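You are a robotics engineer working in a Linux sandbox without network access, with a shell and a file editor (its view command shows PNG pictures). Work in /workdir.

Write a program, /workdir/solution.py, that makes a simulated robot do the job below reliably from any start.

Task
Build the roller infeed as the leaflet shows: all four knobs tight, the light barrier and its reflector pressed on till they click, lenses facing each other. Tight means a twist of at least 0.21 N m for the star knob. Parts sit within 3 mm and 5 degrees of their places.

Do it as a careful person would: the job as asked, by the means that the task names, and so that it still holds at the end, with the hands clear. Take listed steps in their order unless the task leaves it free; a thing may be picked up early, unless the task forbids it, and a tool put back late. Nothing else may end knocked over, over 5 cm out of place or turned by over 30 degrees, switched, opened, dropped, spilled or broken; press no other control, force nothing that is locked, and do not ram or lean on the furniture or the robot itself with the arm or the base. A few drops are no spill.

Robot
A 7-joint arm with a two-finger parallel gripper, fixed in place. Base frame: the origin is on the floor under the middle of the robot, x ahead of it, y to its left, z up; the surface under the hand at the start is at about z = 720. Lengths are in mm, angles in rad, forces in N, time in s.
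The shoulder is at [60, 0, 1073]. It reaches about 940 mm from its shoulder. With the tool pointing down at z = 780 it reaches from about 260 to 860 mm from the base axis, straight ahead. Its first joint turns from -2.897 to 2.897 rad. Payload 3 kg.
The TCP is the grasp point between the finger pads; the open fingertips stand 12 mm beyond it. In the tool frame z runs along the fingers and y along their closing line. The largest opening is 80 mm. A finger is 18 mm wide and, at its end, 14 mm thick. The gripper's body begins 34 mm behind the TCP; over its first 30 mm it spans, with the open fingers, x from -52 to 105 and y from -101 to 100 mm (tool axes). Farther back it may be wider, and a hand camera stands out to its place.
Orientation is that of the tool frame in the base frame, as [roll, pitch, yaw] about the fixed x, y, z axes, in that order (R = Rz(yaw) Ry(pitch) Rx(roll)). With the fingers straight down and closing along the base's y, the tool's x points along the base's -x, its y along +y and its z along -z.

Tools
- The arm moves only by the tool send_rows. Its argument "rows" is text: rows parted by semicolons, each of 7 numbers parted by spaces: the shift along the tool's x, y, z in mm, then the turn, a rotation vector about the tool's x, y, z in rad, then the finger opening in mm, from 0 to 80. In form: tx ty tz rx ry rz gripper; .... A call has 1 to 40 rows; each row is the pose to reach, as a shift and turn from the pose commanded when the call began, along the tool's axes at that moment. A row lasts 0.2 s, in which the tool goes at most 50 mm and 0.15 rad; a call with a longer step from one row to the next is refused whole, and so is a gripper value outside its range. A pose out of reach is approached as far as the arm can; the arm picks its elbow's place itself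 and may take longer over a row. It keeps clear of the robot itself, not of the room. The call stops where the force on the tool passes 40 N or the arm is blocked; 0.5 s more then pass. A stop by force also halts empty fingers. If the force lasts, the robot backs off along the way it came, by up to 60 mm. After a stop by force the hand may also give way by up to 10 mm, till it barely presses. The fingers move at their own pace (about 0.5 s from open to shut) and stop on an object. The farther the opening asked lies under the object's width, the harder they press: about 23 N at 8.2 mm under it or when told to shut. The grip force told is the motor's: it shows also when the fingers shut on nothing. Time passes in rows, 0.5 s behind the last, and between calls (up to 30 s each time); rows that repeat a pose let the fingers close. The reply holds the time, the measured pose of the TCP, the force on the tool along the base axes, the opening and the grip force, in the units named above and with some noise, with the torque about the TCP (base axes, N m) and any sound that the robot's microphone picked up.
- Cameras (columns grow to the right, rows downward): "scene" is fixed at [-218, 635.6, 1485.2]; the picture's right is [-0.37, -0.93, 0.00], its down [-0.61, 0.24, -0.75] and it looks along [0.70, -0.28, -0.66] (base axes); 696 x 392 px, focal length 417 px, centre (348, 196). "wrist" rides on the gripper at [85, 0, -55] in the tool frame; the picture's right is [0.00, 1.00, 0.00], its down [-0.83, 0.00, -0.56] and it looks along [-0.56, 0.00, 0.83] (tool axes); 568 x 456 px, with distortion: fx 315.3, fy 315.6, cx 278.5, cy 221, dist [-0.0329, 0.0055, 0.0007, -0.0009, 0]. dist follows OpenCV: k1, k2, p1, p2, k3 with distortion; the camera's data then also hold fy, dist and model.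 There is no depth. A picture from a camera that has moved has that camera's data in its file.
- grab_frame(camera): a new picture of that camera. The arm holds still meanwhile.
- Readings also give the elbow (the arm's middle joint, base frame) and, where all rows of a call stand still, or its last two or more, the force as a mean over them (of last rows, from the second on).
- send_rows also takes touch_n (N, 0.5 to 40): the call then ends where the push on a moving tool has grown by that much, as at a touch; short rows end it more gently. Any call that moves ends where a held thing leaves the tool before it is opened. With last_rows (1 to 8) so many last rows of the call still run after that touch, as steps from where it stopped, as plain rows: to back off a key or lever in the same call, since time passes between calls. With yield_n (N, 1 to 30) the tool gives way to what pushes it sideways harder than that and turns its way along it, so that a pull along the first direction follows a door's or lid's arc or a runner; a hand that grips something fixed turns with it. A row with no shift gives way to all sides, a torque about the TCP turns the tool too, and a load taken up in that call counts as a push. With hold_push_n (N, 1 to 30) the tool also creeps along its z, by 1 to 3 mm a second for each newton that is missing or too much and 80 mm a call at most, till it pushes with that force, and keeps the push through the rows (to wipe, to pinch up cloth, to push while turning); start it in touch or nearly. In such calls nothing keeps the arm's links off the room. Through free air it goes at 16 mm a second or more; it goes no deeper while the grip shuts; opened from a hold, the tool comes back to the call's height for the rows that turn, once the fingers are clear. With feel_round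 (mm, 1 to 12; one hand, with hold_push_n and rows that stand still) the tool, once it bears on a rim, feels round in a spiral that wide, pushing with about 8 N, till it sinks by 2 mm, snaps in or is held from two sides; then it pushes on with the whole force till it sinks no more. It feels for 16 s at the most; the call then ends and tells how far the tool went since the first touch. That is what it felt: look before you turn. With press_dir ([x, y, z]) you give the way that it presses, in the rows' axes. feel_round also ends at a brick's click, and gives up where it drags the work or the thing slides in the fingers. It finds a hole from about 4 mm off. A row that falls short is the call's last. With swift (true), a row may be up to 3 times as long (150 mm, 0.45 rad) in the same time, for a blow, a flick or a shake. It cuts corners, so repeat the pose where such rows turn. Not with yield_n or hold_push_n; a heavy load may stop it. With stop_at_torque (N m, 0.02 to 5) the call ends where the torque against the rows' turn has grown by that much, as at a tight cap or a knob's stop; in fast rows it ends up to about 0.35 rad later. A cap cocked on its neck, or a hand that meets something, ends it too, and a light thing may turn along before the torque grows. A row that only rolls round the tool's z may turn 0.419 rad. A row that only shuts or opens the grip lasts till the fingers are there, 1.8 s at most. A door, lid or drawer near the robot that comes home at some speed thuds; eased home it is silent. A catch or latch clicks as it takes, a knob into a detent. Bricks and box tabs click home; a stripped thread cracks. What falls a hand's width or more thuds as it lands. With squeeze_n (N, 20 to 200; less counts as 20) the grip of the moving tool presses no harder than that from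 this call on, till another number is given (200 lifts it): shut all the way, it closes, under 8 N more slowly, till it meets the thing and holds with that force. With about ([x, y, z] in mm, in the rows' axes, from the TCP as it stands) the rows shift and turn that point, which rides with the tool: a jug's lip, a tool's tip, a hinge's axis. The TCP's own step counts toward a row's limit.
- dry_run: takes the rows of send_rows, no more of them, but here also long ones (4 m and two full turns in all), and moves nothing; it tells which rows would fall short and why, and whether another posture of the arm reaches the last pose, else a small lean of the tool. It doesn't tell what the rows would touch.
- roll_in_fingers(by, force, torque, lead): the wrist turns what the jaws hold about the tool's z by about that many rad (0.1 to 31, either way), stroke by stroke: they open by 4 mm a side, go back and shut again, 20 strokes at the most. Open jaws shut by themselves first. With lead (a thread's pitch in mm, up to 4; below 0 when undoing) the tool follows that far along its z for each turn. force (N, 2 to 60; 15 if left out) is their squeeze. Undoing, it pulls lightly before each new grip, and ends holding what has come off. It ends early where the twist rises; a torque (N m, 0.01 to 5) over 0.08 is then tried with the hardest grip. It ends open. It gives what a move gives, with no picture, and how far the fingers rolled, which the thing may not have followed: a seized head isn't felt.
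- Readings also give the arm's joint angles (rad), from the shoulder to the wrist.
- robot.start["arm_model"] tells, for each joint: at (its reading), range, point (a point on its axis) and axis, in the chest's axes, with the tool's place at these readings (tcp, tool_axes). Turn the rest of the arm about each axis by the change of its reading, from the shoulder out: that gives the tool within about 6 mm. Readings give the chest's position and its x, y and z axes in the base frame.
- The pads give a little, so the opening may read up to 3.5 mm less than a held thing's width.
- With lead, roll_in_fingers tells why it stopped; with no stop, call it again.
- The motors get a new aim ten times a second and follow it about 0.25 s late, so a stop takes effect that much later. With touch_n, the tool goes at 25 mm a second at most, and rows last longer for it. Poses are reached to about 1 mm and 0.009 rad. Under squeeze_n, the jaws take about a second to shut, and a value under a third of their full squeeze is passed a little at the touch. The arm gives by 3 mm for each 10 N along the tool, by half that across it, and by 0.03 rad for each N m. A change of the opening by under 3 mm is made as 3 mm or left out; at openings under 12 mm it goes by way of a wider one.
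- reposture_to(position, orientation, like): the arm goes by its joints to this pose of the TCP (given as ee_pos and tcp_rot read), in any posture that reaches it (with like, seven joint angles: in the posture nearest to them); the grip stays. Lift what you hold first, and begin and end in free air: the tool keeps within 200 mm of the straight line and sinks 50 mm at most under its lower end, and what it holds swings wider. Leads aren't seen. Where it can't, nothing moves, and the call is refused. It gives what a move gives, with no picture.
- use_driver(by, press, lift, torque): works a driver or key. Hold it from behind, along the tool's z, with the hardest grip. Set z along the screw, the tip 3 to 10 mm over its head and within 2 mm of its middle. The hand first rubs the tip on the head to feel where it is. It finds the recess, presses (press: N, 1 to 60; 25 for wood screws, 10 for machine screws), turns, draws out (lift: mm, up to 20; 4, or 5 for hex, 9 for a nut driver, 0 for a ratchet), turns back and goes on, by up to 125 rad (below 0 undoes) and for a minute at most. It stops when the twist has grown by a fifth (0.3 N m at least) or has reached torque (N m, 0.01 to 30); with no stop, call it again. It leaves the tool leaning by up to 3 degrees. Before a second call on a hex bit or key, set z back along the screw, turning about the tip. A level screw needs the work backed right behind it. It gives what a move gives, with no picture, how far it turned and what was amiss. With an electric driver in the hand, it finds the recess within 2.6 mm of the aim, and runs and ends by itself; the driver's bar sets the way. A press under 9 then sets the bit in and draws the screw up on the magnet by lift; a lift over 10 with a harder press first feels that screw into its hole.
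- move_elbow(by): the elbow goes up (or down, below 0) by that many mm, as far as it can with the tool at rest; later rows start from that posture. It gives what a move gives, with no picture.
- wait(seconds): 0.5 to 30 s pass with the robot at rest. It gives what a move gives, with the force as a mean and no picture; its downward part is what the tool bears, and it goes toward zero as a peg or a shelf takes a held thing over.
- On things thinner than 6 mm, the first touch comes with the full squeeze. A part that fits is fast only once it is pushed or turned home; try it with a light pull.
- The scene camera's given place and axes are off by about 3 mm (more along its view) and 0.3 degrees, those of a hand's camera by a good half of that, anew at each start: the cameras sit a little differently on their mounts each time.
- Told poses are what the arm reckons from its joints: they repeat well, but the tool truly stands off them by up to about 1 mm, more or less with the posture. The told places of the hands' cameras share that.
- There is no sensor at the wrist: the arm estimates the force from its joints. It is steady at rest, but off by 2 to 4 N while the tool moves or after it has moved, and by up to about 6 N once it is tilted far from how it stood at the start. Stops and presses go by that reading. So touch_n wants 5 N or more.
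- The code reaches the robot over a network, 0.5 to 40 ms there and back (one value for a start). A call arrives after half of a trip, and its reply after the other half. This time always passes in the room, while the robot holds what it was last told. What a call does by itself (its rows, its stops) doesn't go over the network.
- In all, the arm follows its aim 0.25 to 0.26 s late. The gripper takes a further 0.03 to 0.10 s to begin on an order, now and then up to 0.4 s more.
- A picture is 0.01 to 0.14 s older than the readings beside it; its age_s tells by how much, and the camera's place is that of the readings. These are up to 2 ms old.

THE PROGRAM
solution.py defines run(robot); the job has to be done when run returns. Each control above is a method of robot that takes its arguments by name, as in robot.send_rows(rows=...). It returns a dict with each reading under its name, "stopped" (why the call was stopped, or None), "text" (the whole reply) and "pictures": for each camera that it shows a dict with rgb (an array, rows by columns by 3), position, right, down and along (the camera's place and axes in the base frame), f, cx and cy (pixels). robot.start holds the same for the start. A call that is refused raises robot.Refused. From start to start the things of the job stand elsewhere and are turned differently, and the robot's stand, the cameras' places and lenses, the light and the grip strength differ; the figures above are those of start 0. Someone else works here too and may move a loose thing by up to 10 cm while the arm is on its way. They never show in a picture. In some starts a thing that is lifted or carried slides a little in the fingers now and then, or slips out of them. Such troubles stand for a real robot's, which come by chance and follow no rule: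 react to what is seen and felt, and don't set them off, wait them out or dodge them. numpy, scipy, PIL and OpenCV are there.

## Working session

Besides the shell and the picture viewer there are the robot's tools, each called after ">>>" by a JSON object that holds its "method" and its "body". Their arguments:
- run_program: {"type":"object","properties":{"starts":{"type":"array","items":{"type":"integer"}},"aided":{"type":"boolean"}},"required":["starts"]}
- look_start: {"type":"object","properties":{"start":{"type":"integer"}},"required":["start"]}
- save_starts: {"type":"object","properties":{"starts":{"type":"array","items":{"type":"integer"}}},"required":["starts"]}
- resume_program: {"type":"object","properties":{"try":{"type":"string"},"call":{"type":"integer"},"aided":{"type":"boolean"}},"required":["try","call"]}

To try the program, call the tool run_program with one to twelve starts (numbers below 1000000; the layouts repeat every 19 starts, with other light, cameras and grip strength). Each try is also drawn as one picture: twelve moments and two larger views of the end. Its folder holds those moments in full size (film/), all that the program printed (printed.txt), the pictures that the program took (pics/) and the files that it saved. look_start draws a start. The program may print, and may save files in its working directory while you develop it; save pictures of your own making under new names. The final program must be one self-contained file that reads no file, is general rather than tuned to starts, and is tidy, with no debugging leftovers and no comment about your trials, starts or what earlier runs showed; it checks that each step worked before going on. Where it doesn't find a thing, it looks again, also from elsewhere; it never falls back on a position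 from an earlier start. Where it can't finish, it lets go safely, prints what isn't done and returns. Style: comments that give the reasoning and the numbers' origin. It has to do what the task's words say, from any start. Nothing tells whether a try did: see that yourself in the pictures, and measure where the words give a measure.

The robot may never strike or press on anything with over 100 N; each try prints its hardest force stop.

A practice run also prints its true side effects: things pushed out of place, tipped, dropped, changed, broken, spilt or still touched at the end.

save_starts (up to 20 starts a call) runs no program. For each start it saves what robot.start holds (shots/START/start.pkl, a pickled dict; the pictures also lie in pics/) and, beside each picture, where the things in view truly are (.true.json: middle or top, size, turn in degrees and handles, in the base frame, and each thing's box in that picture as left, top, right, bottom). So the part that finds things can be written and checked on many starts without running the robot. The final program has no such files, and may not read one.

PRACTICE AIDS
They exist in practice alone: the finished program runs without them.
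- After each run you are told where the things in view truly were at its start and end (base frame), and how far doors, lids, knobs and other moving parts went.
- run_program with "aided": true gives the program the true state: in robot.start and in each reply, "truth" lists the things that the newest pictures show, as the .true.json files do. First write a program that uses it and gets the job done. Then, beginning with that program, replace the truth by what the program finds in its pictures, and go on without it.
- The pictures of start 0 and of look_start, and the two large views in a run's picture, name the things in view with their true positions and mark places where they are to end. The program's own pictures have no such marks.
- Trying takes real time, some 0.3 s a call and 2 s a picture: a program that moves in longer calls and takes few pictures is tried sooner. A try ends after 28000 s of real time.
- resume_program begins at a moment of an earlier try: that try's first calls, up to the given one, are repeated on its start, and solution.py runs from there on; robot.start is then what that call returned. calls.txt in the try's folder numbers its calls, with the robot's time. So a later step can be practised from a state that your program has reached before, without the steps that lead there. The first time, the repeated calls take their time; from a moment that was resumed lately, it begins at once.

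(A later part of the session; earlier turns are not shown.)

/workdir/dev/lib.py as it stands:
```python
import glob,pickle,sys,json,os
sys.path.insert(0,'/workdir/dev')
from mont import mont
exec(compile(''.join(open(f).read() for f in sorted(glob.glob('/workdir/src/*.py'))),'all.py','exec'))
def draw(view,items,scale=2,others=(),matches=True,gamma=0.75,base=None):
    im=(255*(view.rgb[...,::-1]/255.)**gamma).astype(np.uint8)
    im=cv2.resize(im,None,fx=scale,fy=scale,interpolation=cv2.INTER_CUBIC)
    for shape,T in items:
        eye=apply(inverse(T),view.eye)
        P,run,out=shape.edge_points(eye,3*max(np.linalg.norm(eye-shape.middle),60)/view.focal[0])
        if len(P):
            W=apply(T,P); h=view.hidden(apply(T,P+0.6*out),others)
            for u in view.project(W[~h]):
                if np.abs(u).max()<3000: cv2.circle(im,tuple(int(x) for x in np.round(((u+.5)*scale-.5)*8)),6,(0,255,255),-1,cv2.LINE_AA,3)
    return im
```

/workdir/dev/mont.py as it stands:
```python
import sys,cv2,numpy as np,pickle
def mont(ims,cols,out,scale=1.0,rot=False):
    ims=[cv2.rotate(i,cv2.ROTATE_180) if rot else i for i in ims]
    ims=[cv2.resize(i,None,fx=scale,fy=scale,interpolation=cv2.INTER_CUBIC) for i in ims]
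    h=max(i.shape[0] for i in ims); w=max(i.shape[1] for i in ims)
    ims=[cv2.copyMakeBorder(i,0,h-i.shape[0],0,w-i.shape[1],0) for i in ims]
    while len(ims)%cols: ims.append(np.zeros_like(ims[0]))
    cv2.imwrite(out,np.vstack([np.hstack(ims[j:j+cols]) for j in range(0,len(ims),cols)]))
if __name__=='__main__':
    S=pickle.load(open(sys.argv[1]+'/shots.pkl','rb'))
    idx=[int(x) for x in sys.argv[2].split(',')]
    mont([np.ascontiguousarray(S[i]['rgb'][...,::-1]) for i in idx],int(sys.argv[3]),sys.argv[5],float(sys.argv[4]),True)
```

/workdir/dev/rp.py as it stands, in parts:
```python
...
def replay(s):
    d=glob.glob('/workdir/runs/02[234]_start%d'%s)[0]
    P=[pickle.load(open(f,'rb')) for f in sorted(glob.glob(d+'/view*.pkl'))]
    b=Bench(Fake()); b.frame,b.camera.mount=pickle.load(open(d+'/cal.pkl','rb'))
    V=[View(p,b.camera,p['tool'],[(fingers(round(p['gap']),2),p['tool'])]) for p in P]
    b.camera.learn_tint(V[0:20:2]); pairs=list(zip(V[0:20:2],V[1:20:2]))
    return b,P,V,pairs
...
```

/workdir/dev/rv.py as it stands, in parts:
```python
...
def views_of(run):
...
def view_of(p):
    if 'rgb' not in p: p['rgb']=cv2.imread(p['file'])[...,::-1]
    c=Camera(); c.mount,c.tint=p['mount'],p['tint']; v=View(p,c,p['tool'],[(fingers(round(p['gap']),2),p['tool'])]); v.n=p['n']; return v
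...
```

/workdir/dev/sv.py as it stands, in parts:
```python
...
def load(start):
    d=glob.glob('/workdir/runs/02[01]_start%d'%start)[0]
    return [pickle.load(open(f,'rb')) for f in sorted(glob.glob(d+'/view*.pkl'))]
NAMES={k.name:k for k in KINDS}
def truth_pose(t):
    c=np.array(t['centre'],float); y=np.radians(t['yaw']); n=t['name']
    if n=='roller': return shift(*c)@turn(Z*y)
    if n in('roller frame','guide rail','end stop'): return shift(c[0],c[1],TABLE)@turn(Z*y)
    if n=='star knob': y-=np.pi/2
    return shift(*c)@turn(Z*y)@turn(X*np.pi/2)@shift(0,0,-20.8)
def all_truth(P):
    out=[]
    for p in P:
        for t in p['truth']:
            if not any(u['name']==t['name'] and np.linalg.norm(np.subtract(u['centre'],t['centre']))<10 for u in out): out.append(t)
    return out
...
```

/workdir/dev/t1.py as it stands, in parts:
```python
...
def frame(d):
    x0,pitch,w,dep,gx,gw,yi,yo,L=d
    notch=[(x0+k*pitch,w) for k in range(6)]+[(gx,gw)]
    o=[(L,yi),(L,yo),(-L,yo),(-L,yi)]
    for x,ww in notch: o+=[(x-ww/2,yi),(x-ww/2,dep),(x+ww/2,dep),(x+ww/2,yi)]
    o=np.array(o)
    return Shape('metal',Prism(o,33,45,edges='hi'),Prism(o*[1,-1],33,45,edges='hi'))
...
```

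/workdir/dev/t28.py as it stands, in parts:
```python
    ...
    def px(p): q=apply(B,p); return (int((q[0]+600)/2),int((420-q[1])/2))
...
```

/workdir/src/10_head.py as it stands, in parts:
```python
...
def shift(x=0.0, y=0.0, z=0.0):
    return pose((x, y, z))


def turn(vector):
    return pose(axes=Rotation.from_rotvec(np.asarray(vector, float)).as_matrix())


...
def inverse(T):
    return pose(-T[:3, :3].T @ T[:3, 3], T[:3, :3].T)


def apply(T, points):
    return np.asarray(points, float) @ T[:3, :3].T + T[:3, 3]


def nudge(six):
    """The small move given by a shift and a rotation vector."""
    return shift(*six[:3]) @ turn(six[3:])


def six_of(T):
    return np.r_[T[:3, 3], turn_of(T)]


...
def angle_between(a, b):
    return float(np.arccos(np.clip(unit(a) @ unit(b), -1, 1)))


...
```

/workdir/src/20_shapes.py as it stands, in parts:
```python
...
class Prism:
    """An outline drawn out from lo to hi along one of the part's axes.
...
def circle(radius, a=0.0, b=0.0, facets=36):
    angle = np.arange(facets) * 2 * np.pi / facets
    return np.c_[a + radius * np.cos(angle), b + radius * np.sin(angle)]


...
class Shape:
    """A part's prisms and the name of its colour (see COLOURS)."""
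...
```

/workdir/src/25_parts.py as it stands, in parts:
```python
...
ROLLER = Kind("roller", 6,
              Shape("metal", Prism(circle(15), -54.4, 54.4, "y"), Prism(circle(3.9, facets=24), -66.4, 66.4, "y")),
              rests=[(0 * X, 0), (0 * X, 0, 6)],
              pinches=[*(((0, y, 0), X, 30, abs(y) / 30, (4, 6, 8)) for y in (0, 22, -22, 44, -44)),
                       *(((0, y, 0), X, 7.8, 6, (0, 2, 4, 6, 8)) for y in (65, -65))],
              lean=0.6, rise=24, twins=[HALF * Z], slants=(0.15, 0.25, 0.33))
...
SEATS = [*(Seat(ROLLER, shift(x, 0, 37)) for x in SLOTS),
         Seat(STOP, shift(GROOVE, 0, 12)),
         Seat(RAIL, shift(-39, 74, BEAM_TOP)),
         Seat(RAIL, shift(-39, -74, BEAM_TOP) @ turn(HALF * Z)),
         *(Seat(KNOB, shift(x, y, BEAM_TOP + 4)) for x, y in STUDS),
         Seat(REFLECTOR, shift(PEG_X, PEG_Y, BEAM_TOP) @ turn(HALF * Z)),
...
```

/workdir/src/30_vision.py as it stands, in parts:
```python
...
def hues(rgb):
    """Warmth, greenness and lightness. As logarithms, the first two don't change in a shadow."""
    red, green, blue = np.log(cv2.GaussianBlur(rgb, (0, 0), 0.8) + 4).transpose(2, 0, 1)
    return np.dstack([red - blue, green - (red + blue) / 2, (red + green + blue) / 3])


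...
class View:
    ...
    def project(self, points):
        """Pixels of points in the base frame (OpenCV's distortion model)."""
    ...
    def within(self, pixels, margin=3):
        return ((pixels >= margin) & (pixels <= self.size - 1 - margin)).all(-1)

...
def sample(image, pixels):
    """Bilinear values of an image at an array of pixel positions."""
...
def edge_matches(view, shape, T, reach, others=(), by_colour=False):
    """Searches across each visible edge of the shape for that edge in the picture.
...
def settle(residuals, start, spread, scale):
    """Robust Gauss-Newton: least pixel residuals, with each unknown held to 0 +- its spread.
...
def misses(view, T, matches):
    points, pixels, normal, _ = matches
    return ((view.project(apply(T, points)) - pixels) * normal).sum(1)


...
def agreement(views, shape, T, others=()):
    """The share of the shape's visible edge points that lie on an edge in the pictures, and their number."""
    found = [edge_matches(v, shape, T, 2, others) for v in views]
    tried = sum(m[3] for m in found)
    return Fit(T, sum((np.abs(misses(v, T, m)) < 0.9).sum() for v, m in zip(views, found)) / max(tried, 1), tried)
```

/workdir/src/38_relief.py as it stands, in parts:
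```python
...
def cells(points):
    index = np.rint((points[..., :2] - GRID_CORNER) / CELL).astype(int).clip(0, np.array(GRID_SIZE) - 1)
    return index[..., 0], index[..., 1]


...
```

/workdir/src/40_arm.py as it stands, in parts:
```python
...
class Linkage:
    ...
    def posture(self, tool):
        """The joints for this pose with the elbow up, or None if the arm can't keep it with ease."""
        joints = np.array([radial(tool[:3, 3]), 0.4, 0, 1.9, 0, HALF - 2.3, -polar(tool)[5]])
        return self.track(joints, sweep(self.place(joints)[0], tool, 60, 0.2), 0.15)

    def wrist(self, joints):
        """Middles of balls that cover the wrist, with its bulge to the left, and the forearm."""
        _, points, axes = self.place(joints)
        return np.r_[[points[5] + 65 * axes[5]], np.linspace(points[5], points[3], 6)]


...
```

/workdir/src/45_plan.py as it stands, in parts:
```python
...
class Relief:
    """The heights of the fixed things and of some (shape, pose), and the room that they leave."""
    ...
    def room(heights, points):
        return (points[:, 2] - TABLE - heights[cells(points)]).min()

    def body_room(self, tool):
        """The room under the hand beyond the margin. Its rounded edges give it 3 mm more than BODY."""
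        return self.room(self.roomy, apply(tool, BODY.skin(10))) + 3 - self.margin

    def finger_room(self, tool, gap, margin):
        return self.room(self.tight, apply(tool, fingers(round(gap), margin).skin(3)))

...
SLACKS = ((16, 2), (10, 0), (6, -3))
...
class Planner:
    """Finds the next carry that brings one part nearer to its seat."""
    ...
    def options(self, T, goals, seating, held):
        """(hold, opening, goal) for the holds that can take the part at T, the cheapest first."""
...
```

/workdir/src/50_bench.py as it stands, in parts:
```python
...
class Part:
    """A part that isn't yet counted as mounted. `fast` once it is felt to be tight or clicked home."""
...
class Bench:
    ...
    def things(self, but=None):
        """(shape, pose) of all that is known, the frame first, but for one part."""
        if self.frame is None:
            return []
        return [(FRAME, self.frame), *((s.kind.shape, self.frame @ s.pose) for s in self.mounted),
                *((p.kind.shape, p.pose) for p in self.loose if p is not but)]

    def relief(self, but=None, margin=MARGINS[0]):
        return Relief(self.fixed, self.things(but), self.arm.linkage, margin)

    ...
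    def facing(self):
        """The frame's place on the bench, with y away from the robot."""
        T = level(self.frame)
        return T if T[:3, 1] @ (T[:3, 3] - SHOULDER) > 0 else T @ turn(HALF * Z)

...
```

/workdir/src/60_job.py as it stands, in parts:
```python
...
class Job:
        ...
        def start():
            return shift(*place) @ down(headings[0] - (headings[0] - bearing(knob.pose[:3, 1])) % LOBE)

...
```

```bash
cd /workdir && ls runs/025_start19 runs/025_start19/pics | head -40; grep -v '  \. ' runs/025_start19/log.txt | cut -c1-260 | head -40; sed -n 55,75p runs/025_start19/log.txt | cut -c1-250; cat dev/sv.py dev/rp.py | head -80
```

```text
runs/025_start19:
calls.txt
film
film.png
log.txt
pics
printed.txt
solution.py
state00.pkl
views.pkl

runs/025_start19/pics:
000_scene.json
000_scene.png
000_wrist.json
000_wrist.png
001_scene.json
001_scene.png
003_wrist.json
003_wrist.png
006_wrist.json
006_wrist.png
008_wrist.json
008_wrist.png
010_wrist.json
010_wrist.png
012_wrist.json
012_wrist.png
015_wrist.json
015_wrist.png
017_wrist.json
017_wrist.png
019_wrist.json
019_wrist.png
023_wrist.json
023_wrist.png
025_wrist.json
025_wrist.png
027_wrist.json
027_wrist.png
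  52   58   62 find_missing [[v3 v7 v11 v15] [[580.72 344.83 720.     0.     0.    -0.78] [1150 720 72]]] -> True [Fit(0.64/159) Fit(0.65/160) Fit(0.65/159) Fit(0.51/183)] missing []; last [('light barrier@[638.3 135.2 729.9]', array([-0.,  1.,  0.]), 'truth o
  52   60   62 explore [] -> None  [-0.14  2.06 -2.58 -0.    0.01 -0.  ]
  52   60   62 === FILL seat0 roller
  52   60   62 plan [[guide rail@[409.6 357.1 734. ]] seat7] -> [guide rail@[409.6 357.1 734. ] Move(hold [ 30.   -13.9   20.     3.14   0.     0.  ] w4 take 19.9 leave 19.9 goal [597.85 474.38 765.5   -0.     0.    -0.78] lean 0 SEAT)]  
  52   60   62 plan [[] seat0] -> None  
  52   61   62 plan [[roller@[325.  616.7 741. ] roller@[265.9 532.9 741. ] roller@[466.2 728.3 735. ] roller@[229.4 499.1 735. ]] seat0] -> [roller@[325.  616.7 741. ] Move(hold [ 0.   25.    5.2   1.93 -1.93  0.52] w30 take 46 leave 46 goal [478.97 487.93 75
  52   61   62 plan [[roller@[325.  616.7 741. ]] seat0] -> [roller@[325.  616.7 741. ] Move(hold [ 0.   25.    5.2   1.93 -1.93  0.52] w30 take 46 leave 46 goal [478.97 487.93 756.7   -0.     0.    -0.78] lean 30 SEAT)]  
  54   67   87 confirm [roller@[327.9 613.7 741. ] [v54]] -> True [Fit(0.81/162) Fit(0.79/156) Fit(0.81/162)] moved [-0.01 -4.16 -0.   -0.   -0.    0.01] truth off [ 2.9 -2.3 -0. ] yaw 44.0 tilt 7
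  54   68   87 plan [[roller@[327.9 613.7 741. ]] seat0] -> [roller@[327.9 613.7 741. ] Move(hold [ 0.   25.    5.2   1.93 -1.93  0.52] w30 take 46 leave 46 goal [478.97 487.93 756.7   -0.     0.    -0.78] lean 30 SEAT)]  
  56   70   91 confirm [roller@[327.5 614.1 741. ] [v54 v56]] -> True [Fit(0.71/370) Fit(0.52/358) Fit(0.67/210)] moved [-0.01  0.53 -0.    0.   -0.    0.  ] truth off [ 2.5 -1.9 -0. ] yaw 44.0 tilt 7
  68   79  114 confirm [roller@[325.4 616.  741. ] [v63 v65 v68]] -> True [Fit(0.72/327) Fit(0.73/325) Fit(0.75/108)] moved [-0.2   2.88 -0.   -0.    0.   -0.  ] truth off [ 0.4 -0.  -0. ] yaw 44.0 tilt 6
  68   79  114 confirm [roller@[193. 464. 735.] [v68]] -> False [Fit(0.48/27) Fit(0.45/31) Fit(0.48/27)] moved [0. 0. 0. 0. 0. 0.] truth off [-1.  1. -6.] yaw 44.0 tilt 0
  68   79  114 confirm [roller@[467.1 730.  732.7] [v65]] -> True [Fit(0.71/59) Fit(0.84/61) Fit(0.84/61)] moved [-0.5  -1.83 -2.32  0.05 -0.   -0.02] truth off [ 1.1  2.  -2.3] yaw -12.0 tilt 0
  68   79  114 confirm [roller@[229.  497.3 735. ] [v63 v68]] -> True [Fit(0.77/186) Fit(0.77/178) Fit(0.72/80)] moved [-1.59 -1.03 -0.    0.   -0.    0.  ] truth off [-1.  -0.7 -6. ] yaw 44.0 tilt 0
  68   79  114 confirm [roller@[265.1 533.5 741. ] [v63 v65 v68]] -> True [Fit(0.71/333) Fit(0.73/332) Fit(0.68/96)] moved [-0.21  0.99  0.   -0.    0.   -0.  ] truth off [-0.9  0.5  0. ] yaw 44.0 tilt 0
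  68   79  114 review [[v63 v65 v68]] -> None  14
  68   80  114 find_missing [[v63 v65 v68] [[325.03 616.7  720.     0.     0.     0.  ] [480 480 72]]] -> True [Fit(0.74/168)] missing []; last [('roller@[192.4 462.4 735. ]', array([-0., -0.,  1.]), 'truth off [-1.6 -0.6 -6. ] yaw 44.0 tilt 0')]
  68   80  114 search [[325.03 616.7  741.  ]] -> None  
  68   80  114 plan [[guide rail@[409.6 357.1 734. ]] seat7] -> [guide rail@[409.6 357.1 734. ] Move(hold [ 30.   -13.9   20.     3.14   0.     0.  ] w4 take 19.9 leave 19.9 goal [597.85 474.38 765.5   -0.     0.    -0.78] lean 0 SEAT)]  
  68   80  114 plan [[] seat0] -> None  
  68   80  114 plan [[roller@[325.4 616.  741. ] roller@[265.1 533.5 741. ] roller@[467.1 730.  732.7] roller@[229.  497.3 735. ]] seat0] -> [roller@[325.4 616.  741. ] Move(hold [ 0.   25.    5.2   1.93 -1.93  0.52] w30 take 46 leave 46 goal [478.97 487.93 75
  68   81  114 plan [[roller@[325.4 616.  741. ]] seat0] -> [roller@[325.4 616.  741. ] Move(hold [ 0.   25.    5.2   1.93 -1.93  0.52] w30 take 46 leave 46 goal [478.97 487.93 756.7   -0.     0.    -0.78] lean 30 SEAT)]  
  70   83  120 confirm [roller@[327.9 613.4 741. ] [v70]] -> True [Fit(0.78/163) Fit(0.80/156) Fit(0.78/163)] moved [ 0.06 -3.61 -0.   -0.    0.   -0.  ] truth off [ 2.9 -2.6 -0. ] yaw 44.0 tilt 6
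  70   83  120 plan [[roller@[327.9 613.4 741. ]] seat0] -> [roller@[327.9 613.4 741. ] Move(hold [ 0.   25.    5.2   1.93 -1.93  0.52] w30 take 46 leave 46 goal [478.97 487.93 756.7   -0.     0.    -0.78] lean 30 SEAT)]  
  72   85  124 confirm [roller@[327.4 614.2 741. ] [v70 v72]] -> True [Fit(0.72/369) Fit(0.48/352) Fit(0.69/209)] moved [ 0.19  0.94 -0.01 -0.    0.   -0.  ] truth off [ 2.4 -1.8 -0. ] yaw 44.0 tilt 6
  84   94  147 confirm [roller@[324.6 616.8 741. ] [v79 v81 v84]] -> True [Fit(0.71/327) Fit(0.73/324) Fit(0.69/109)] moved [-0.26  3.78 -0.   -0.   -0.   -0.  ] truth off [-0.4  0.8 -0. ] yaw 44.0 tilt 6
  84   94  147 confirm [roller@[467.2 730.  732.7] [v81]] -> True [Fit(0.82/60) Fit(0.84/61) Fit(0.82/60)] moved [-0.07 -0.05  0.   -0.   -0.   -0.  ] truth off [ 1.2  2.  -2.3] yaw -12.0 tilt 0
  84   94  147 confirm [roller@[228.9 497.4 735. ] [v79 v84]] -> True [Fit(0.73/186) Fit(0.55/180) Fit(0.68/80)] moved [ 0.02  0.19 -0.   -0.   -0.    0.  ] truth off [-1.1 -0.6 -6. ] yaw 44.0 tilt 0
  84   94  147 confirm [roller@[265.1 533.6 741. ] [v79 v81 v84]] -> True [Fit(0.70/332) Fit(0.72/330) Fit(0.66/95)] moved [ 0.05  0.06  0.   -0.    0.    0.  ] truth off [-0.9  0.6  0. ] yaw 44.0 tilt 0
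  84   94  147 confirm [roller@[192.4 462.4 735. ] [v84]] -> False [Fit(0.54/37) Fit(0.57/35) Fit(0.54/37)] moved [0. 0. 0. 0. 0. 0.] truth off [-1.6 -0.6 -6. ] yaw 44.0 tilt 0
  84   94  147 review [[v79 v81 v84]] -> None  14
  84   95  147 find_missing [[v79 v81 v84] [[325.37 615.99 720.     0.     0.     0.  ] [480 480 72]]] -> True [Fit(0.68/170) Fit(0.70/169)] missing []; last [('roller@[192.3 462.6 735. ]', array([-0., -0.,  1.]), 'truth off [-1.7 -0.4 -6. ] yaw 44.0 tilt 0')]
  84   95  147 search [[325.37 615.99 740.99]] -> None  
  84   95  147 plan [[guide rail@[409.6 357.1 734. ]] seat7] -> [guide rail@[409.6 357.1 734. ] Move(hold [ 30.   -13.9   20.     3.14   0.     0.  ] w4 take 19.9 leave 19.9 goal [597.85 474.38 765.5   -0.     0.    -0.78] lean 0 SEAT)]  
  84   95  147 plan [[] seat0] -> None  
  84   95  147 plan [[roller@[324.6 616.8 741. ] roller@[265.1 533.6 741. ] roller@[467.2 730.  732.7] roller@[228.9 497.4 735. ]] seat0] -> [roller@[324.6 616.8 741. ] Move(hold [ 0.   45.04  3.86  2.08 -2.08  0.27] w30 take 46 leave 40 goal [478.97 487.93 75
  84   96  147 plan [[roller@[324.6 616.8 741. ]] seat0] -> [roller@[324.6 616.8 741. ] Move(hold [ 0.   45.04  3.86  2.08 -2.08  0.27] w30 take 46 leave 40 goal [478.97 487.93 756.7   -0.     0.    -0.78] lean 15 SEAT)]  
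  86   97  152 confirm [roller@[327.8 613.7 741. ] [v86]] -> True [Fit(0.78/161) Fit(0.79/155) Fit(0.78/161)] moved [ 0.22 -4.45 -0.   -0.   -0.    0.  ] truth off [ 2.8 -2.3 -0. ] yaw 44.0 tilt 6
  86   98  152 plan [[roller@[327.8 613.7 741. ]] seat0] -> [roller@[327.8 613.7 741. ] Move(hold [ 0.   25.    5.2   1.93 -1.93  0.52] w30 take 46 leave 46 goal [478.97 487.93 756.7   -0.     0.    -0.78] lean 30 SEAT)]  
  88   99  157 confirm [roller@[327.3 614.3 741. ] [v86 v88]] -> True [Fit(0.74/372) Fit(0.46/356) Fit(0.72/211)] moved [ 0.04  0.8  -0.01  0.    0.   -0.  ] truth off [ 2.3 -1.7 -0. ] yaw 44.0 tilt 6
  68   80  114 find_missing [[v63 v65 v68] [[325.03 616.7  720.     0.     0.     0.  ] [480 480 72]]] -> True [Fit(0.74/168)] missing []; last [('roller@[192.4 462.4 735. ]', array([-0., -0.,  1.]), 'truth off [-1.6 -0.6 -6. ] yaw 44.0 tilt 0')]
  68   80  114 search [[325.03 616.7  741.  ]] -> None  
  68   80  114 plan [[guide rail@[409.6 357.1 734. ]] seat7] -> [guide rail@[409.6 357.1 734. ] Move(hold [ 30.   -13.9   20.     3.14   0.     0.  ] w4 take 19.9 leave 19.9 goal [597.85 474.38 765.5   -0.     0.    -0.78] lean 0 SEAT)]  
  68   80  114 plan [[] seat0] -> None  
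  68   80  114 plan [[roller@[325.4 616.  741. ] roller@[265.1 533.5 741. ] roller@[467.1 730.  732.7] roller@[229.  497.3 735. ]] seat0] -> [roller@[325.4 616.  741. ] Move(hold [ 0.   25.    5.2   1.93 -1.93  0.52] w30 take 46 leave 46 goal [478.97
  68   81  114 plan [[roller@[325.4 616.  741. ]] seat0] -> [roller@[325.4 616.  741. ] Move(hold [ 0.   25.    5.2   1.93 -1.93  0.52] w30 take 46 leave 46 goal [478.97 487.93 756.7   -0.     0.    -0.78] lean 30 SEAT)]  
  69   82  120   . send 12  [363.9, 576.0, 830.0] F [0.1, 0.1, 2.0] Tz -0.07 gap 80.2 q3 0.06 
  70   83  120 confirm [roller@[327.9 613.4 741. ] [v70]] -> True [Fit(0.78/163) Fit(0.80/156) Fit(0.78/163)] moved [ 0.06 -3.61 -0.   -0.    0.   -0.  ] truth off [ 2.9 -2.6 -0. ] yaw 44.0 tilt 6
  70   83  120 plan [[roller@[327.9 613.4 741. ]] seat0] -> [roller@[327.9 613.4 741. ] Move(hold [ 0.   25.    5.2   1.93 -1.93  0.52] w30 take 46 leave 46 goal [478.97 487.93 756.7   -0.     0.    -0.78] lean 30 SEAT)]  
  71   84  124   . send 17  [301.6, 648.7, 776.0] F [0.2, -0.1, 0.5] Tz -0.12 gap 46.0 q3 -0.13 
  72   85  124 confirm [roller@[327.4 614.2 741. ] [v70 v72]] -> True [Fit(0.72/369) Fit(0.48/352) Fit(0.69/209)] moved [ 0.19  0.94 -0.01 -0.    0.   -0.  ] truth off [ 2.4 -1.8 -0. ] yaw 44.0 tilt 6
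  73   86  126   . send 8 {'touch_n': 8} [308.9, 636.7, 751.7] F [-0.1, -0.5, 2.3] Tz -0.12 gap 46.0 q3 -0.13  stopped in row 8: the force on the tool changed by as much as was asked; the commanded pose now lies on the row's line, as far along as the
  74   86  128   . send 4 {'touch_n': 8} [309.2, 636.9, 751.6] F [-0.3, -0.4, 1.9] Tz -0.13 gap 46.0 q3 -0.13  stopped in row 4: the force on the tool changed by as much as was asked; the commanded pose now lies on the row's line, as far along as the
  75   87  130   . send 6 {'touch_n': 15} [299.6, 652.4, 781.3] F [1.4, 0.5, 1.1] Tz -0.26 gap 46.0 q3 -0.12 
  76   89  136   . send 26  [270.5, 618.3, 933.8] F [0.1, -0.2, 1.1] Tz -0.01 gap 46.0 q3 -0.37 
  77   89  137   . repo 1  [270.5, 618.3, 933.6] F [-1.2, -0.2, 0.5] Tz -0.15 gap 46.0 q3 0.05 
  78   89  138   . send 3  [270.5, 618.2, 933.6] F [-1.1, -0.3, 0.4] Tz -0.14 gap 80.2 q3 0.04 
  80   91  142   . send 16  [323.6, 525.0, 918.6] F [-0.1, -0.3, 0.9] Tz 0.0 gap 80.2 q3 0.23 
  82   92  146   . send 16  [380.3, 616.5, 933.1] F [0.1, -0.6, 0.1] Tz -0.03 gap 80.2 q3 0.37 
  83   93  147   . repo 1  [380.2, 617.5, 933.2] F [-0.3, 0.1, 1.2] Tz -0.08 gap 80.2 q3 -0.05 
  84   94  147 confirm [roller@[324.6 616.8 741. ] [v79 v81 v84]] -> True [Fit(0.71/327) Fit(0.73/324) Fit(0.69/109)] moved [-0.26  3.78 -0.   -0.   -0.   -0.  ] truth off [-0.4  0.8 -0. ] yaw 44.0 tilt 6
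from lib import *
np.set_printoptions(suppress=True,precision=2,linewidth=200)
def load(start):
    d=glob.glob('/workdir/runs/02[01]_start%d'%start)[0]
    return [pickle.load(open(f,'rb')) for f in sorted(glob.glob(d+'/view*.pkl'))]
NAMES={k.name:k for k in KINDS}
def truth_pose(t):
    c=np.array(t['centre'],float); y=np.radians(t['yaw']); n=t['name']
    if n=='roller': return shift(*c)@turn(Z*y)
    if n in('roller frame','guide rail','end stop'): return shift(c[0],c[1],TABLE)@turn(Z*y)
    if n=='star knob': y-=np.pi/2
    return shift(*c)@turn(Z*y)@turn(X*np.pi/2)@shift(0,0,-20.8)
def all_truth(P):
    out=[]
    for p in P:
        for t in p['truth']:
            if not any(u['name']==t['name'] and np.linalg.norm(np.subtract(u['centre'],t['centre']))<10 for u in out): out.append(t)
    return out
if __name__=='__main__':
    P=load(int(sys.argv[1])); idx=eval(sys.argv[2])
    ims=[np.asarray(P[i]['rgb'])[...,2::-1] for i in idx]
    while len(ims)%3: ims.append(ims[0]*0)
    cv2.imwrite('/workdir/v/a.png',np.vstack([np.hstack(ims[k:k+3]) for k in range(0,len(ims),3)]))
from sv import *
import time
START=pickle.load(open('/workdir/shots/0/start.pkl','rb'))
class Fake: start=START
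def replay(s):
    d=glob.glob('/workdir/runs/02[234]_start%d'%s)[0]
    P=[pickle.load(open(f,'rb')) for f in sorted(glob.glob(d+'/view*.pkl'))]
    b=Bench(Fake()); b.frame,b.camera.mount=pickle.load(open(d+'/cal.pkl','rb'))
    V=[View(p,b.camera,p['tool'],[(fingers(round(p['gap']),2),p['tool'])]) for p in P]
    b.camera.learn_tint(V[0:20:2]); pairs=list(zip(V[0:20:2],V[1:20:2]))
    return b,P,V,pairs
def show(b,extra=()):
    B=b.facing(); j,i=np.meshgrid(np.arange(650),np.arange(380)); c=cells(apply(B,np.dstack([j*2-600,420-i*2,0*i])))
    H=Relief(b.fixed,b.things(),None,8).tight[c]; im=cv2.applyColorMap((H.clip(0,300)*255/300).astype(np.uint8),cv2.COLORMAP_TURBO); im[H<1]=0; im[(H<1)&b.bare[c]]=(70,90,110)
    return im
```

View /workdir/start0/pics/000_scene.png

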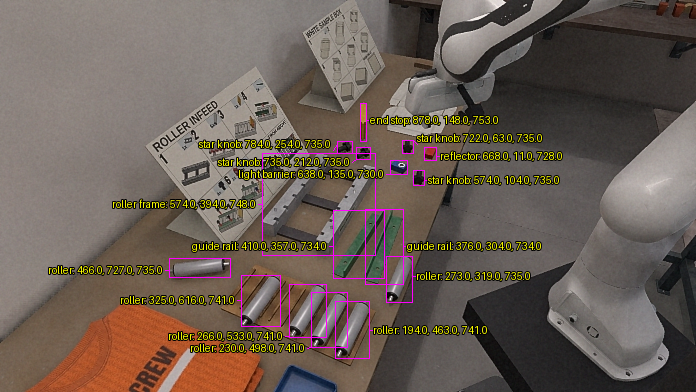

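```bash
cd /workdir/dev && cat lib.py; python rv.py 025 "[54,56]" 1.75 raw
```

```text
import glob,pickle,sys,json,os
sys.path.insert(0,'/workdir/dev')
from mont import mont
exec(compile(''.join(open(f).read() for f in sorted(glob.glob('/workdir/src/*.py'))),'all.py','exec'))
def draw(view,items,scale=2,others=(),matches=True,gamma=0.75,base=None):
    im=(255*(view.rgb[...,::-1]/255.)**gamma).astype(np.uint8)
    im=cv2.resize(im,None,fx=scale,fy=scale,interpolation=cv2.INTER_CUBIC)
    for shape,T in items:
        eye=apply(inverse(T),view.eye)
        P,run,out=shape.edge_points(eye,3*max(np.linalg.norm(eye-shape.middle),60)/view.focal[0])
        if len(P):
            W=apply(T,P); h=view.hidden(apply(T,P+0.6*out),others)
            for u in view.project(W[~h]):
                if np.abs(u).max()<3000: cv2.circle(im,tuple(int(x) for x in np.round(((u+.5)*scale-.5)*8)),6,(0,255,255),-1,cv2.LINE_AA,3)
    return im
```

View /workdir/v/a.png

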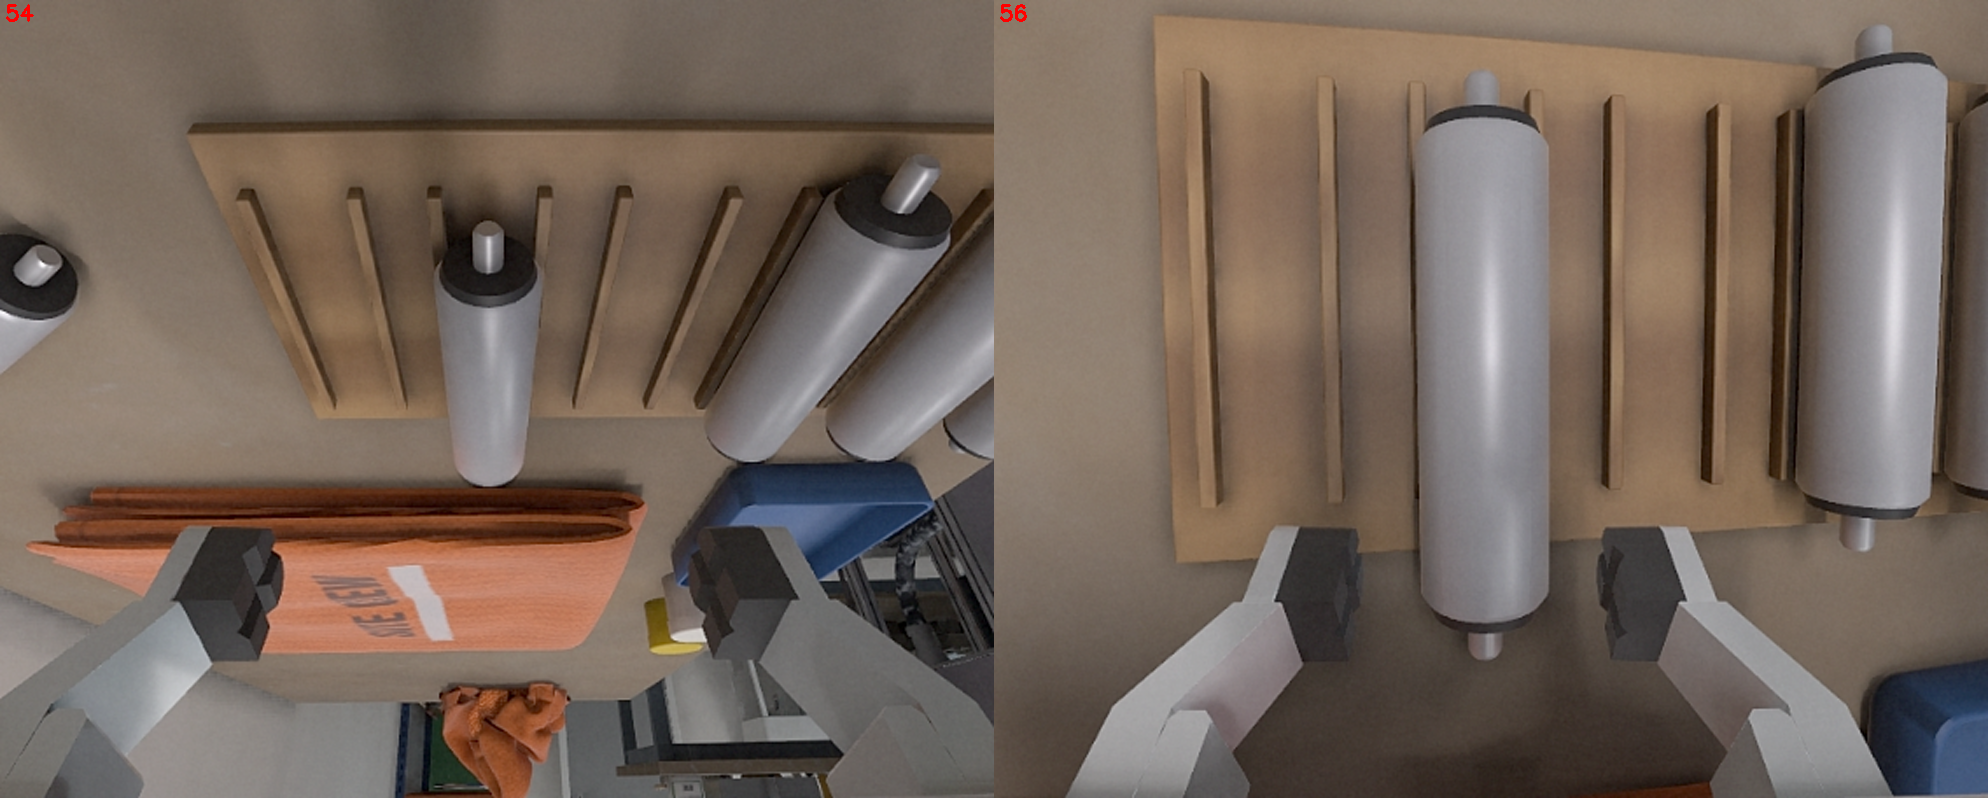

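```bash
cd /workdir/dev && cat > t30.py <<'E'
from rv import *
from scipy.optimize import least_squares
A=views_of('025'); V=[view_of(A[n]) for n in (54,56,63,65,68)]
def tri(obs):
    r=least_squares(lambda p:np.concatenate([v.project(p)-((np.array(u)+.5)/1.75-.5) for v,u in obs]),[325,616,730]); return r.x,r.cost
T0=shift(325,616,741)@turn(Z*np.radians(44))
for a,b in zip([(246,198),(355,197),(435,196),(545,195),(625,195),(733,196),(812,197)],[(1194,70),(1325,78),(1415,82),(1533,91),(1615,96),(1718,105),(1785,110)]):
    p,c=tri([(V[0],a),(V[1],(b[0]-994,b[1]))]); print(apply(inverse(T0),p),c)
def gen(make,p0,T,views,spread,it=(4,3,2,2,2)):
    # fit shape params by refitting edge points (same topology)
    p=np.array(p0,float); x=np.zeros(6)
    for reach in it:
        S=make(p); M=[edge_matches(v,S,T@nudge(x),reach) for v in views]
        # displacement of each point with each param: nearest edge on perturbed shape
        D=[]
        for m in M:
            a,b=S.edges[:2]; run=b-a; t=(((m[0][:,None]-a)*run).sum(2)/(run**2).sum(1)).clip(0,1); d=np.linalg.norm(m[0][:,None]-a-t[...,None]*run,axis=2); k=d.argmin(1); t=t[np.arange(len(k)),k]
            d=[]
            for j in range(len(p)):
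                q=p.copy(); q[j]+=0.01; a2,b2=make(q).edges[:2]; d.append((a2[k]+t[:,None]*(b2[k]-a2[k])-m[0])/0.01)
            D.append(np.array(d))
        def res(y): return np.concatenate([misses(v,T@nudge(y[:6]),(m[0]+np.tensordot(y[6:],d,1),*m[1:])) for v,m,d in zip(views,M,D)])
        y=settle(res,np.r_[x,0*p],np.r_[spread,np.full(len(p),3.)],0.6*reach); x=y[:6]; p+=y[6:]
    return p,T@nudge(x),[agreement([v],make(p),T@nudge(x))[1:] for v in views]
def roller(p):
    return Shape("metal",Prism(circle(p[0]),-p[1],p[1],"y"),Prism(circle(p[2]),-p[3],p[3],"y","lo hi"),Prism(circle(p[4],facets=24),-p[5],p[5],"y"))
if __name__=='__main__':
  for p0 in ([15,52,13.5,55,3.9,66.4],[15,51,13,54,3.9,66]):
    p,T,s=gen(roller,p0,T0,V,[3,3,3,.03,1e-4,.03]); print(p,six_of(inverse(T0)@T),s)
  mont([draw(v,[(roller(p),T)],3)[100:1250,500:1200] for v in V[:2]],2,'/workdir/v/a.png')
E
python t30.py
```

```text
[ 63.76 -68.67 -10.52] 0.5354831935534354
[ 35.06 -68.43 -10.67] 0.20866764734925233
[ 14.2  -68.6  -10.51] 0.32454147236569186
[-14.59 -68.4  -10.88] 0.10305726312609624
[-35.63 -68.45 -10.63] 3.952058587024403e-05
[-64.17 -68.15 -10.7 ] 0.02840709951025606
[-84.71 -68.28 -10.81] 2.6967484787591562
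[15.04 51.36 12.39 55.32  3.88 66.  ] [ 0.4   0.64 -0.43 -0.    0.   -0.  ] [(np.float64(0.8323699421965318), 173), (np.float64(0.8870967741935484), 248), (np.float64(0.8095238095238095), 126), (np.float64(0.792), 125), (np.float64(0.7936507936507936), 126)]
[15.02 50.96 13.59 52.33  3.79 65.8 ] [ 0.42  0.31 -0.19 -0.    0.   -0.  ] [(np.float64(0.8010752688172043), 186), (np.float64(0.7871485943775101), 249), (np.float64(0.84251968503937), 127), (np.float64(0.7890625), 128), (np.float64(0.7692307692307693), 130)]
```

View /workdir/v/a.png

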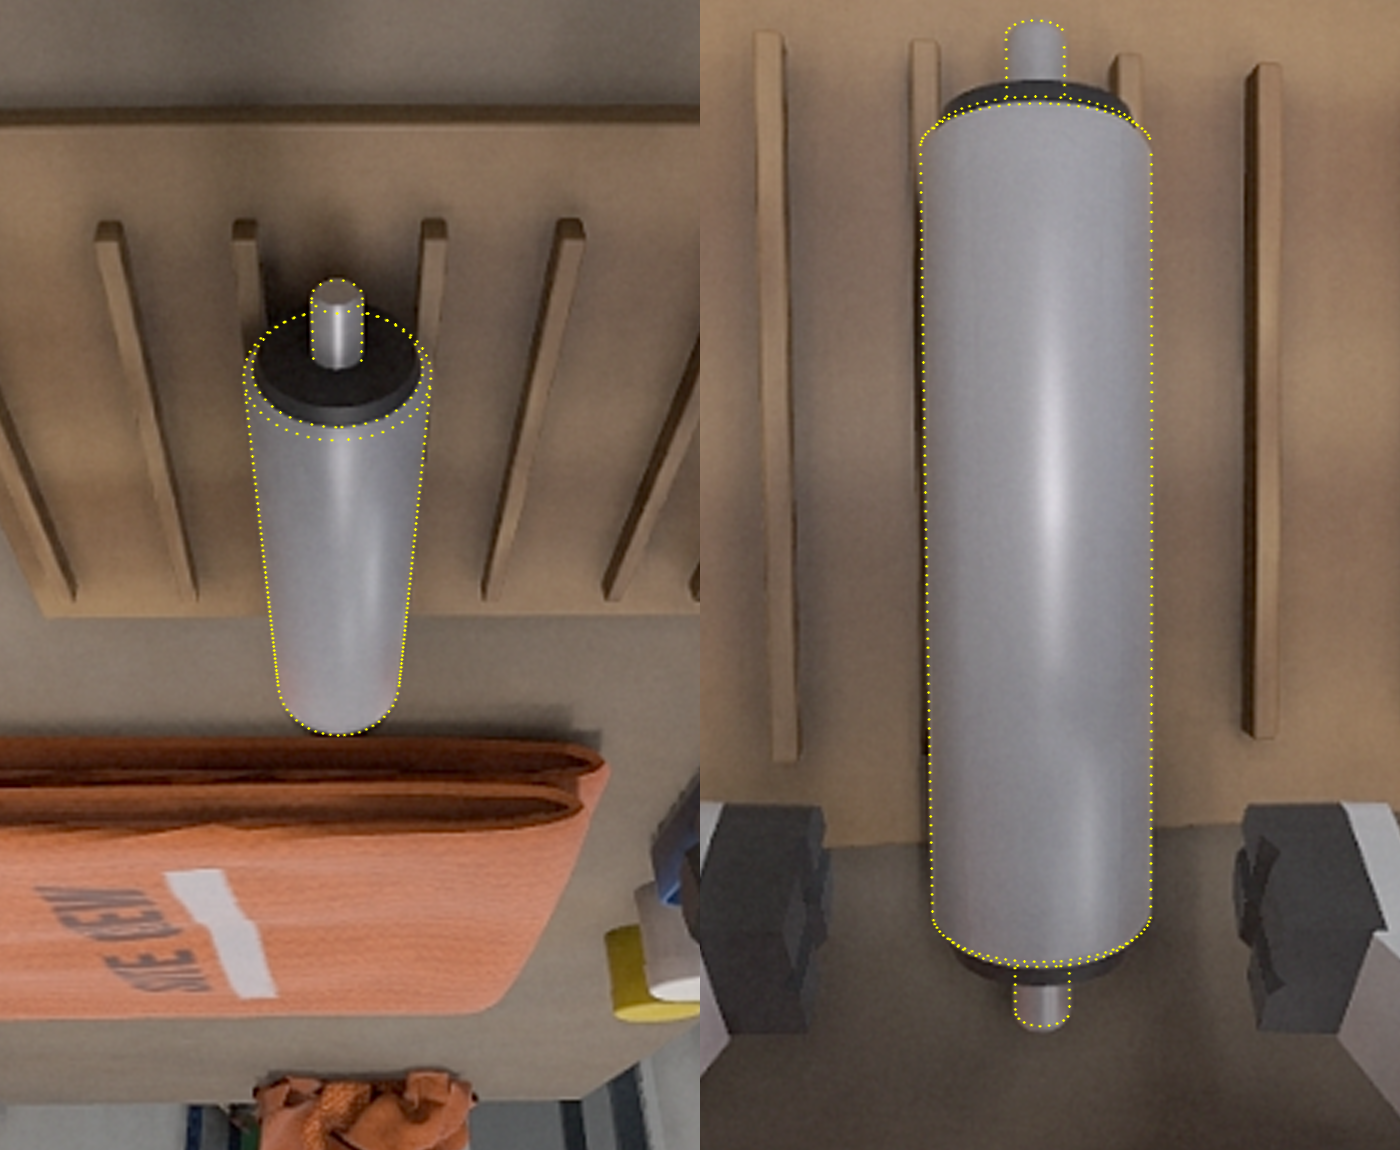

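```bash
cd /workdir/dev && cat > st.py <<'E'
from rv import *
START=pickle.load(open('/workdir/shots/0/start.pkl','rb'))
class Fake: start=START
def job_of(run,k):
    S=pickle.load(open(glob.glob('/workdir/runs/%s*/state%02d.pkl'%(run,k))[0],'rb')); j=Job(Fake()); b=j.bench
    b.frame,b.camera.mount,b.camera.tint,b.fixed,b.spots=S['frame'],S['mount'],S['tint'],S['fixed'].astype(np.float32),S['spots']
    b.mounted=SEATS[:S['mounted']]; b.loose=[Part(NAMES[n],T) for n,T in S['loose']]; b.arm.linkage.__dict__.update(S['linkage']); return j
def show(b,H=None,top=150):
    B=b.facing(); j,i=np.meshgrid(np.arange(650),np.arange(400)); c=cells(apply(B,np.dstack([j*2-650,420-i*2,0*i])))
    H=(Relief(b.fixed,b.things(),None,8).tight if H is None else H)[c]; im=cv2.applyColorMap((H.clip(0,top)*255/top).astype(np.uint8),cv2.COLORMAP_TURBO); im[H<1]=0
    return im
E
cat > t31.py <<'E'
from st import *
j=job_of('025',0); b=j.bench
cv2.imwrite('/workdir/v/a.png',cv2.resize(show(b),None,fx=2,fy=2))
p=min((p for p in b.loose if p.kind is ROLLER),key=lambda p:np.linalg.norm(p.middle-[325,616,741]))
R=b.relief(p); P=Planner(ROLLER,R,b.spots,b.frame@SEATS[0].pose)
for h,take,goal in itertools.islice(P.options(p.pose,P.seats,True,None),0,60,4):
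    t=goal@h.pose; q=R.linkage.posture(t)
    print(six_of(h.pose),take,'lean %.0f'%np.degrees(angle_between(t[:3,2],-Z)),'body',R.body_room(t).round(),R.body_room(t@shift(z=-35)).round(),'fing',[R.finger_room(t,30+s,m).round() for s,m in SLACKS],None if q is None else R.room(R.wide,R.linkage.wrist(q)).round())
E
python t31.py
```

```text
[ 0.    2.    3.46  1.93 -1.93  0.52] 36 lean 30 body -5.0 30.0 fing [np.float64(24.0), np.float64(25.0), np.float64(26.0)] 207.0
[ 0.   25.    5.2   1.93 -1.93  0.52] 46 lean 30 body 1.0 29.0 fing [np.float64(25.0), np.float64(17.0), np.float64(18.0)] 209.0
[ 0.   26.    6.93  1.93 -1.93  0.52] 46 lean 30 body 3.0 31.0 fing [np.float64(27.0), np.float64(18.0), np.float64(20.0)] 211.0
[ 0.   46.07  7.73  2.08 -2.08  0.27] 46 lean 15 body 10.0 44.0 fing [np.float64(-5.0), np.float64(1.0), np.float64(13.0)] 190.0
[ 0.   45.04  3.86  2.08 -2.08  0.27] 36 lean 15 body 6.0 40.0 fing [np.float64(-6.0), np.float64(2.0), np.float64(12.0)] 186.0
[ 0.    3.    5.2   1.93 -1.93  0.52] 36 lean 30 body -4.0 32.0 fing [np.float64(25.0), np.float64(26.0), np.float64(28.0)] 143.0
[ 0.   25.    5.2   1.93 -1.93  0.52] 40 lean 30 body 1.0 29.0 fing [np.float64(25.0), np.float64(21.0), np.float64(21.0)] 143.0
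[ 0.   46.07  7.73  2.08 -2.08  0.27] 46 lean 15 body 10.0 44.0 fing [np.float64(-5.0), np.float64(1.0), np.float64(13.0)] 190.0
[ 0.   67.07  7.73  2.08 -2.08  0.27] 23.8 lean 15 body 13.0 49.0 fing [np.float64(-27.0), np.float64(-23.0), np.float64(-15.0)] 211.0
[  0.   -69.     6.93  -1.93   1.93   0.52] 23.8 lean 30 body -91.0 -90.0 fing [np.float64(-27.0), np.float64(-23.0), np.float64(-17.0)] None
```

View /workdir/v/a.png

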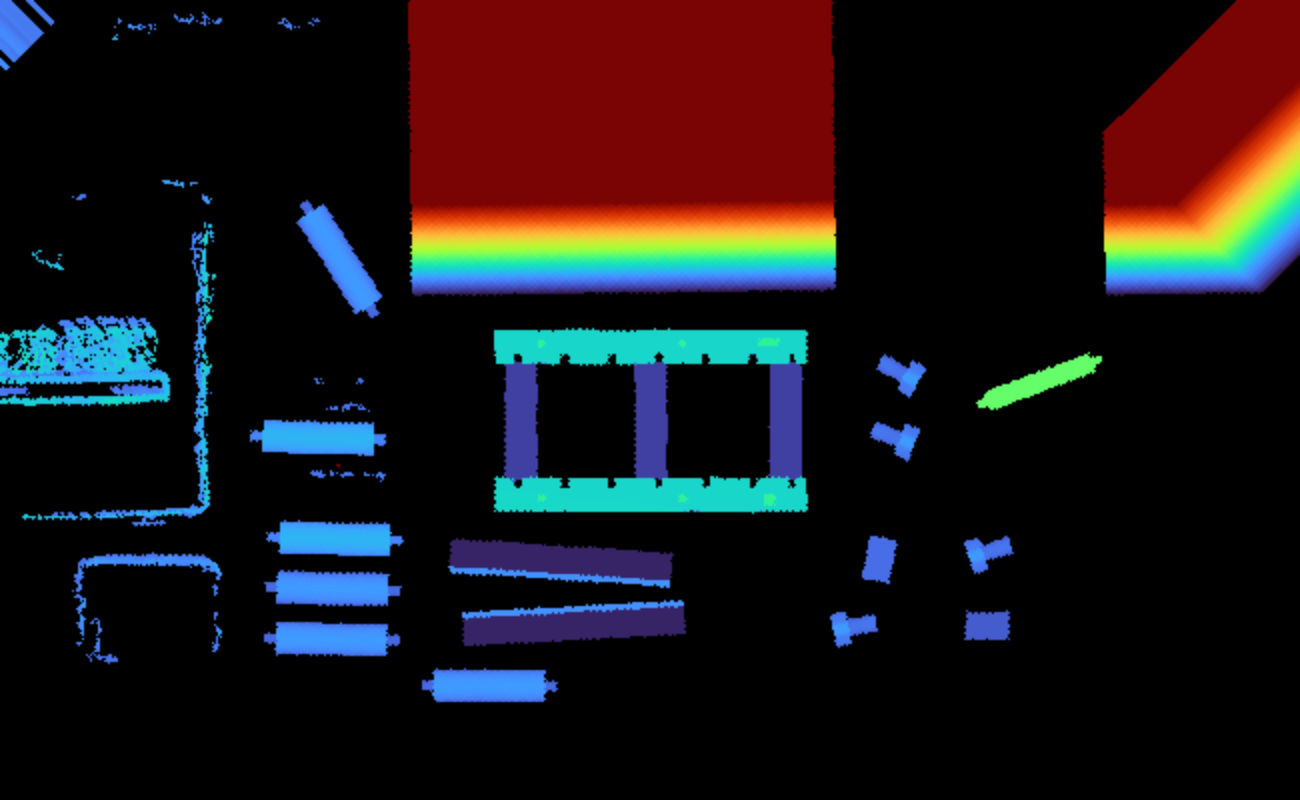

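```bash
cd /workdir/dev && cat t26.py t28.py; cat > t32.py <<'E'
from rp import *
for s in range(39,58):
    b,P,V,pairs=replay(s); tr=[t for t in all_truth(P) if t['name']=='roller' and t['centre'][2]>738]
    out=[]
    for v in V[0:20:2]:
        H=hues(v.rgb)-np.r_[b.camera.tint,0]
        for t in tr:
            T=truth_pose(t); px=v.project(apply(T,[[x,y,-15] for x in(-25,25) for y in (-72,-40,0,40,72)])); px=px[v.within(px)]
            if len(px): out.append(sample(H.astype(np.float32),px))
    o=np.concatenate(out); o=o[o[:,0]>0]; print(s,len(tr),np.percentile(o[:,0],[5,25,50,75,95]),np.percentile(o[:,1],[5,50,95]))
E
python t32.py
```

```text
from rp import *
for s in eval(sys.argv[1]):
    b,P,V,pairs=replay(s); b.camera.mount=np.eye(4)
    b.frame=calibrate(V[0:20:2],V[20:],b.camera,b.frame); b.find_missing(V[0:20:2]); b.map_fixed(pairs)
    pickle.dump((b.frame,b.camera.mount,[(p.kind.name,p.pose) for p in b.loose],b.fixed,b.bare),open('/tmp/st%d.pkl'%s,'wb'))
    print(s,len(b.loose),flush=True)
from t27 import *
ims=[]
for s in eval(sys.argv[1]):
    b=state(s); im=show(b); B=inverse(b.facing())
    def px(p): q=apply(B,p); return (int((q[0]+600)/2),int((420-q[1])/2))
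    for r in (796,840): cv2.circle(im,px(SHOULDER),r//2,(255,255,255),1)
    im=im[20:230,50:330]; im=cv2.resize(im,None,fx=1.7,fy=1.7); cv2.putText(im,str(s),(5,20),0,0.7,(255,255,255))
    _,P,V,pairs=replay(s); tgt=apply(b.facing(),[-280,150,60])
    v=min(V[0:10],key=lambda v:np.linalg.norm(v.project(tgt)-v.centre))
    ims+= [im,cv2.resize(v.rgb[...,::-1].astype(np.uint8),im.shape[1::-1])]
mont(ims,4,'/workdir/v/a.png')
39 5 [0.   0.02 0.08 0.14 0.23] [-0.03 -0.    0.01]
40 4 [0.   0.02 0.09 0.19 0.27] [-0.02  0.    0.02]
41 5 [0.   0.03 0.1  0.18 0.25] [-0.03 -0.    0.01]
42 6 [0.   0.02 0.08 0.17 0.23] [-0.02 -0.    0.01]
43 4 [0.01 0.02 0.12 0.18 0.26] [-0.02 -0.    0.02]
44 5 [0.01 0.02 0.09 0.17 0.27] [-0.03 -0.    0.02]
45 5 [0.01 0.04 0.09 0.13 0.21] [-0.03 -0.01  0.01]
46 5 [0.01 0.03 0.08 0.17 0.27] [-0.03 -0.    0.02]
47 6 [0.   0.02 0.08 0.16 0.23] [-0.03 -0.    0.02]
48 6 [0.   0.02 0.07 0.15 0.22] [-0.03 -0.    0.01]
49 5 [0.   0.02 0.08 0.13 0.23] [-0.03 -0.01  0.01]
50 6 [0.01 0.03 0.08 0.15 0.22] [-0.03 -0.    0.01]
51 4 [0.   0.01 0.08 0.16 0.25] [-0.04 -0.01  0.01]
52 6 [0.   0.02 0.09 0.17 0.24] [-0.03  0.    0.02]
53 5 [0.01 0.03 0.09 0.18 0.28] [-0.03 -0.    0.02]
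54 5 [0.01 0.03 0.1  0.19 0.26] [-0.03 -0.    0.02]
55 4 [0.   0.02 0.08 0.16 0.23] [-0.03 -0.01  0.01]
56 5 [0.01 0.03 0.1  0.15 0.24] [-0.02 -0.    0.01]
57 4 [0.   0.02 0.06 0.22 0.29] [-0.02  0.    0.04]
```

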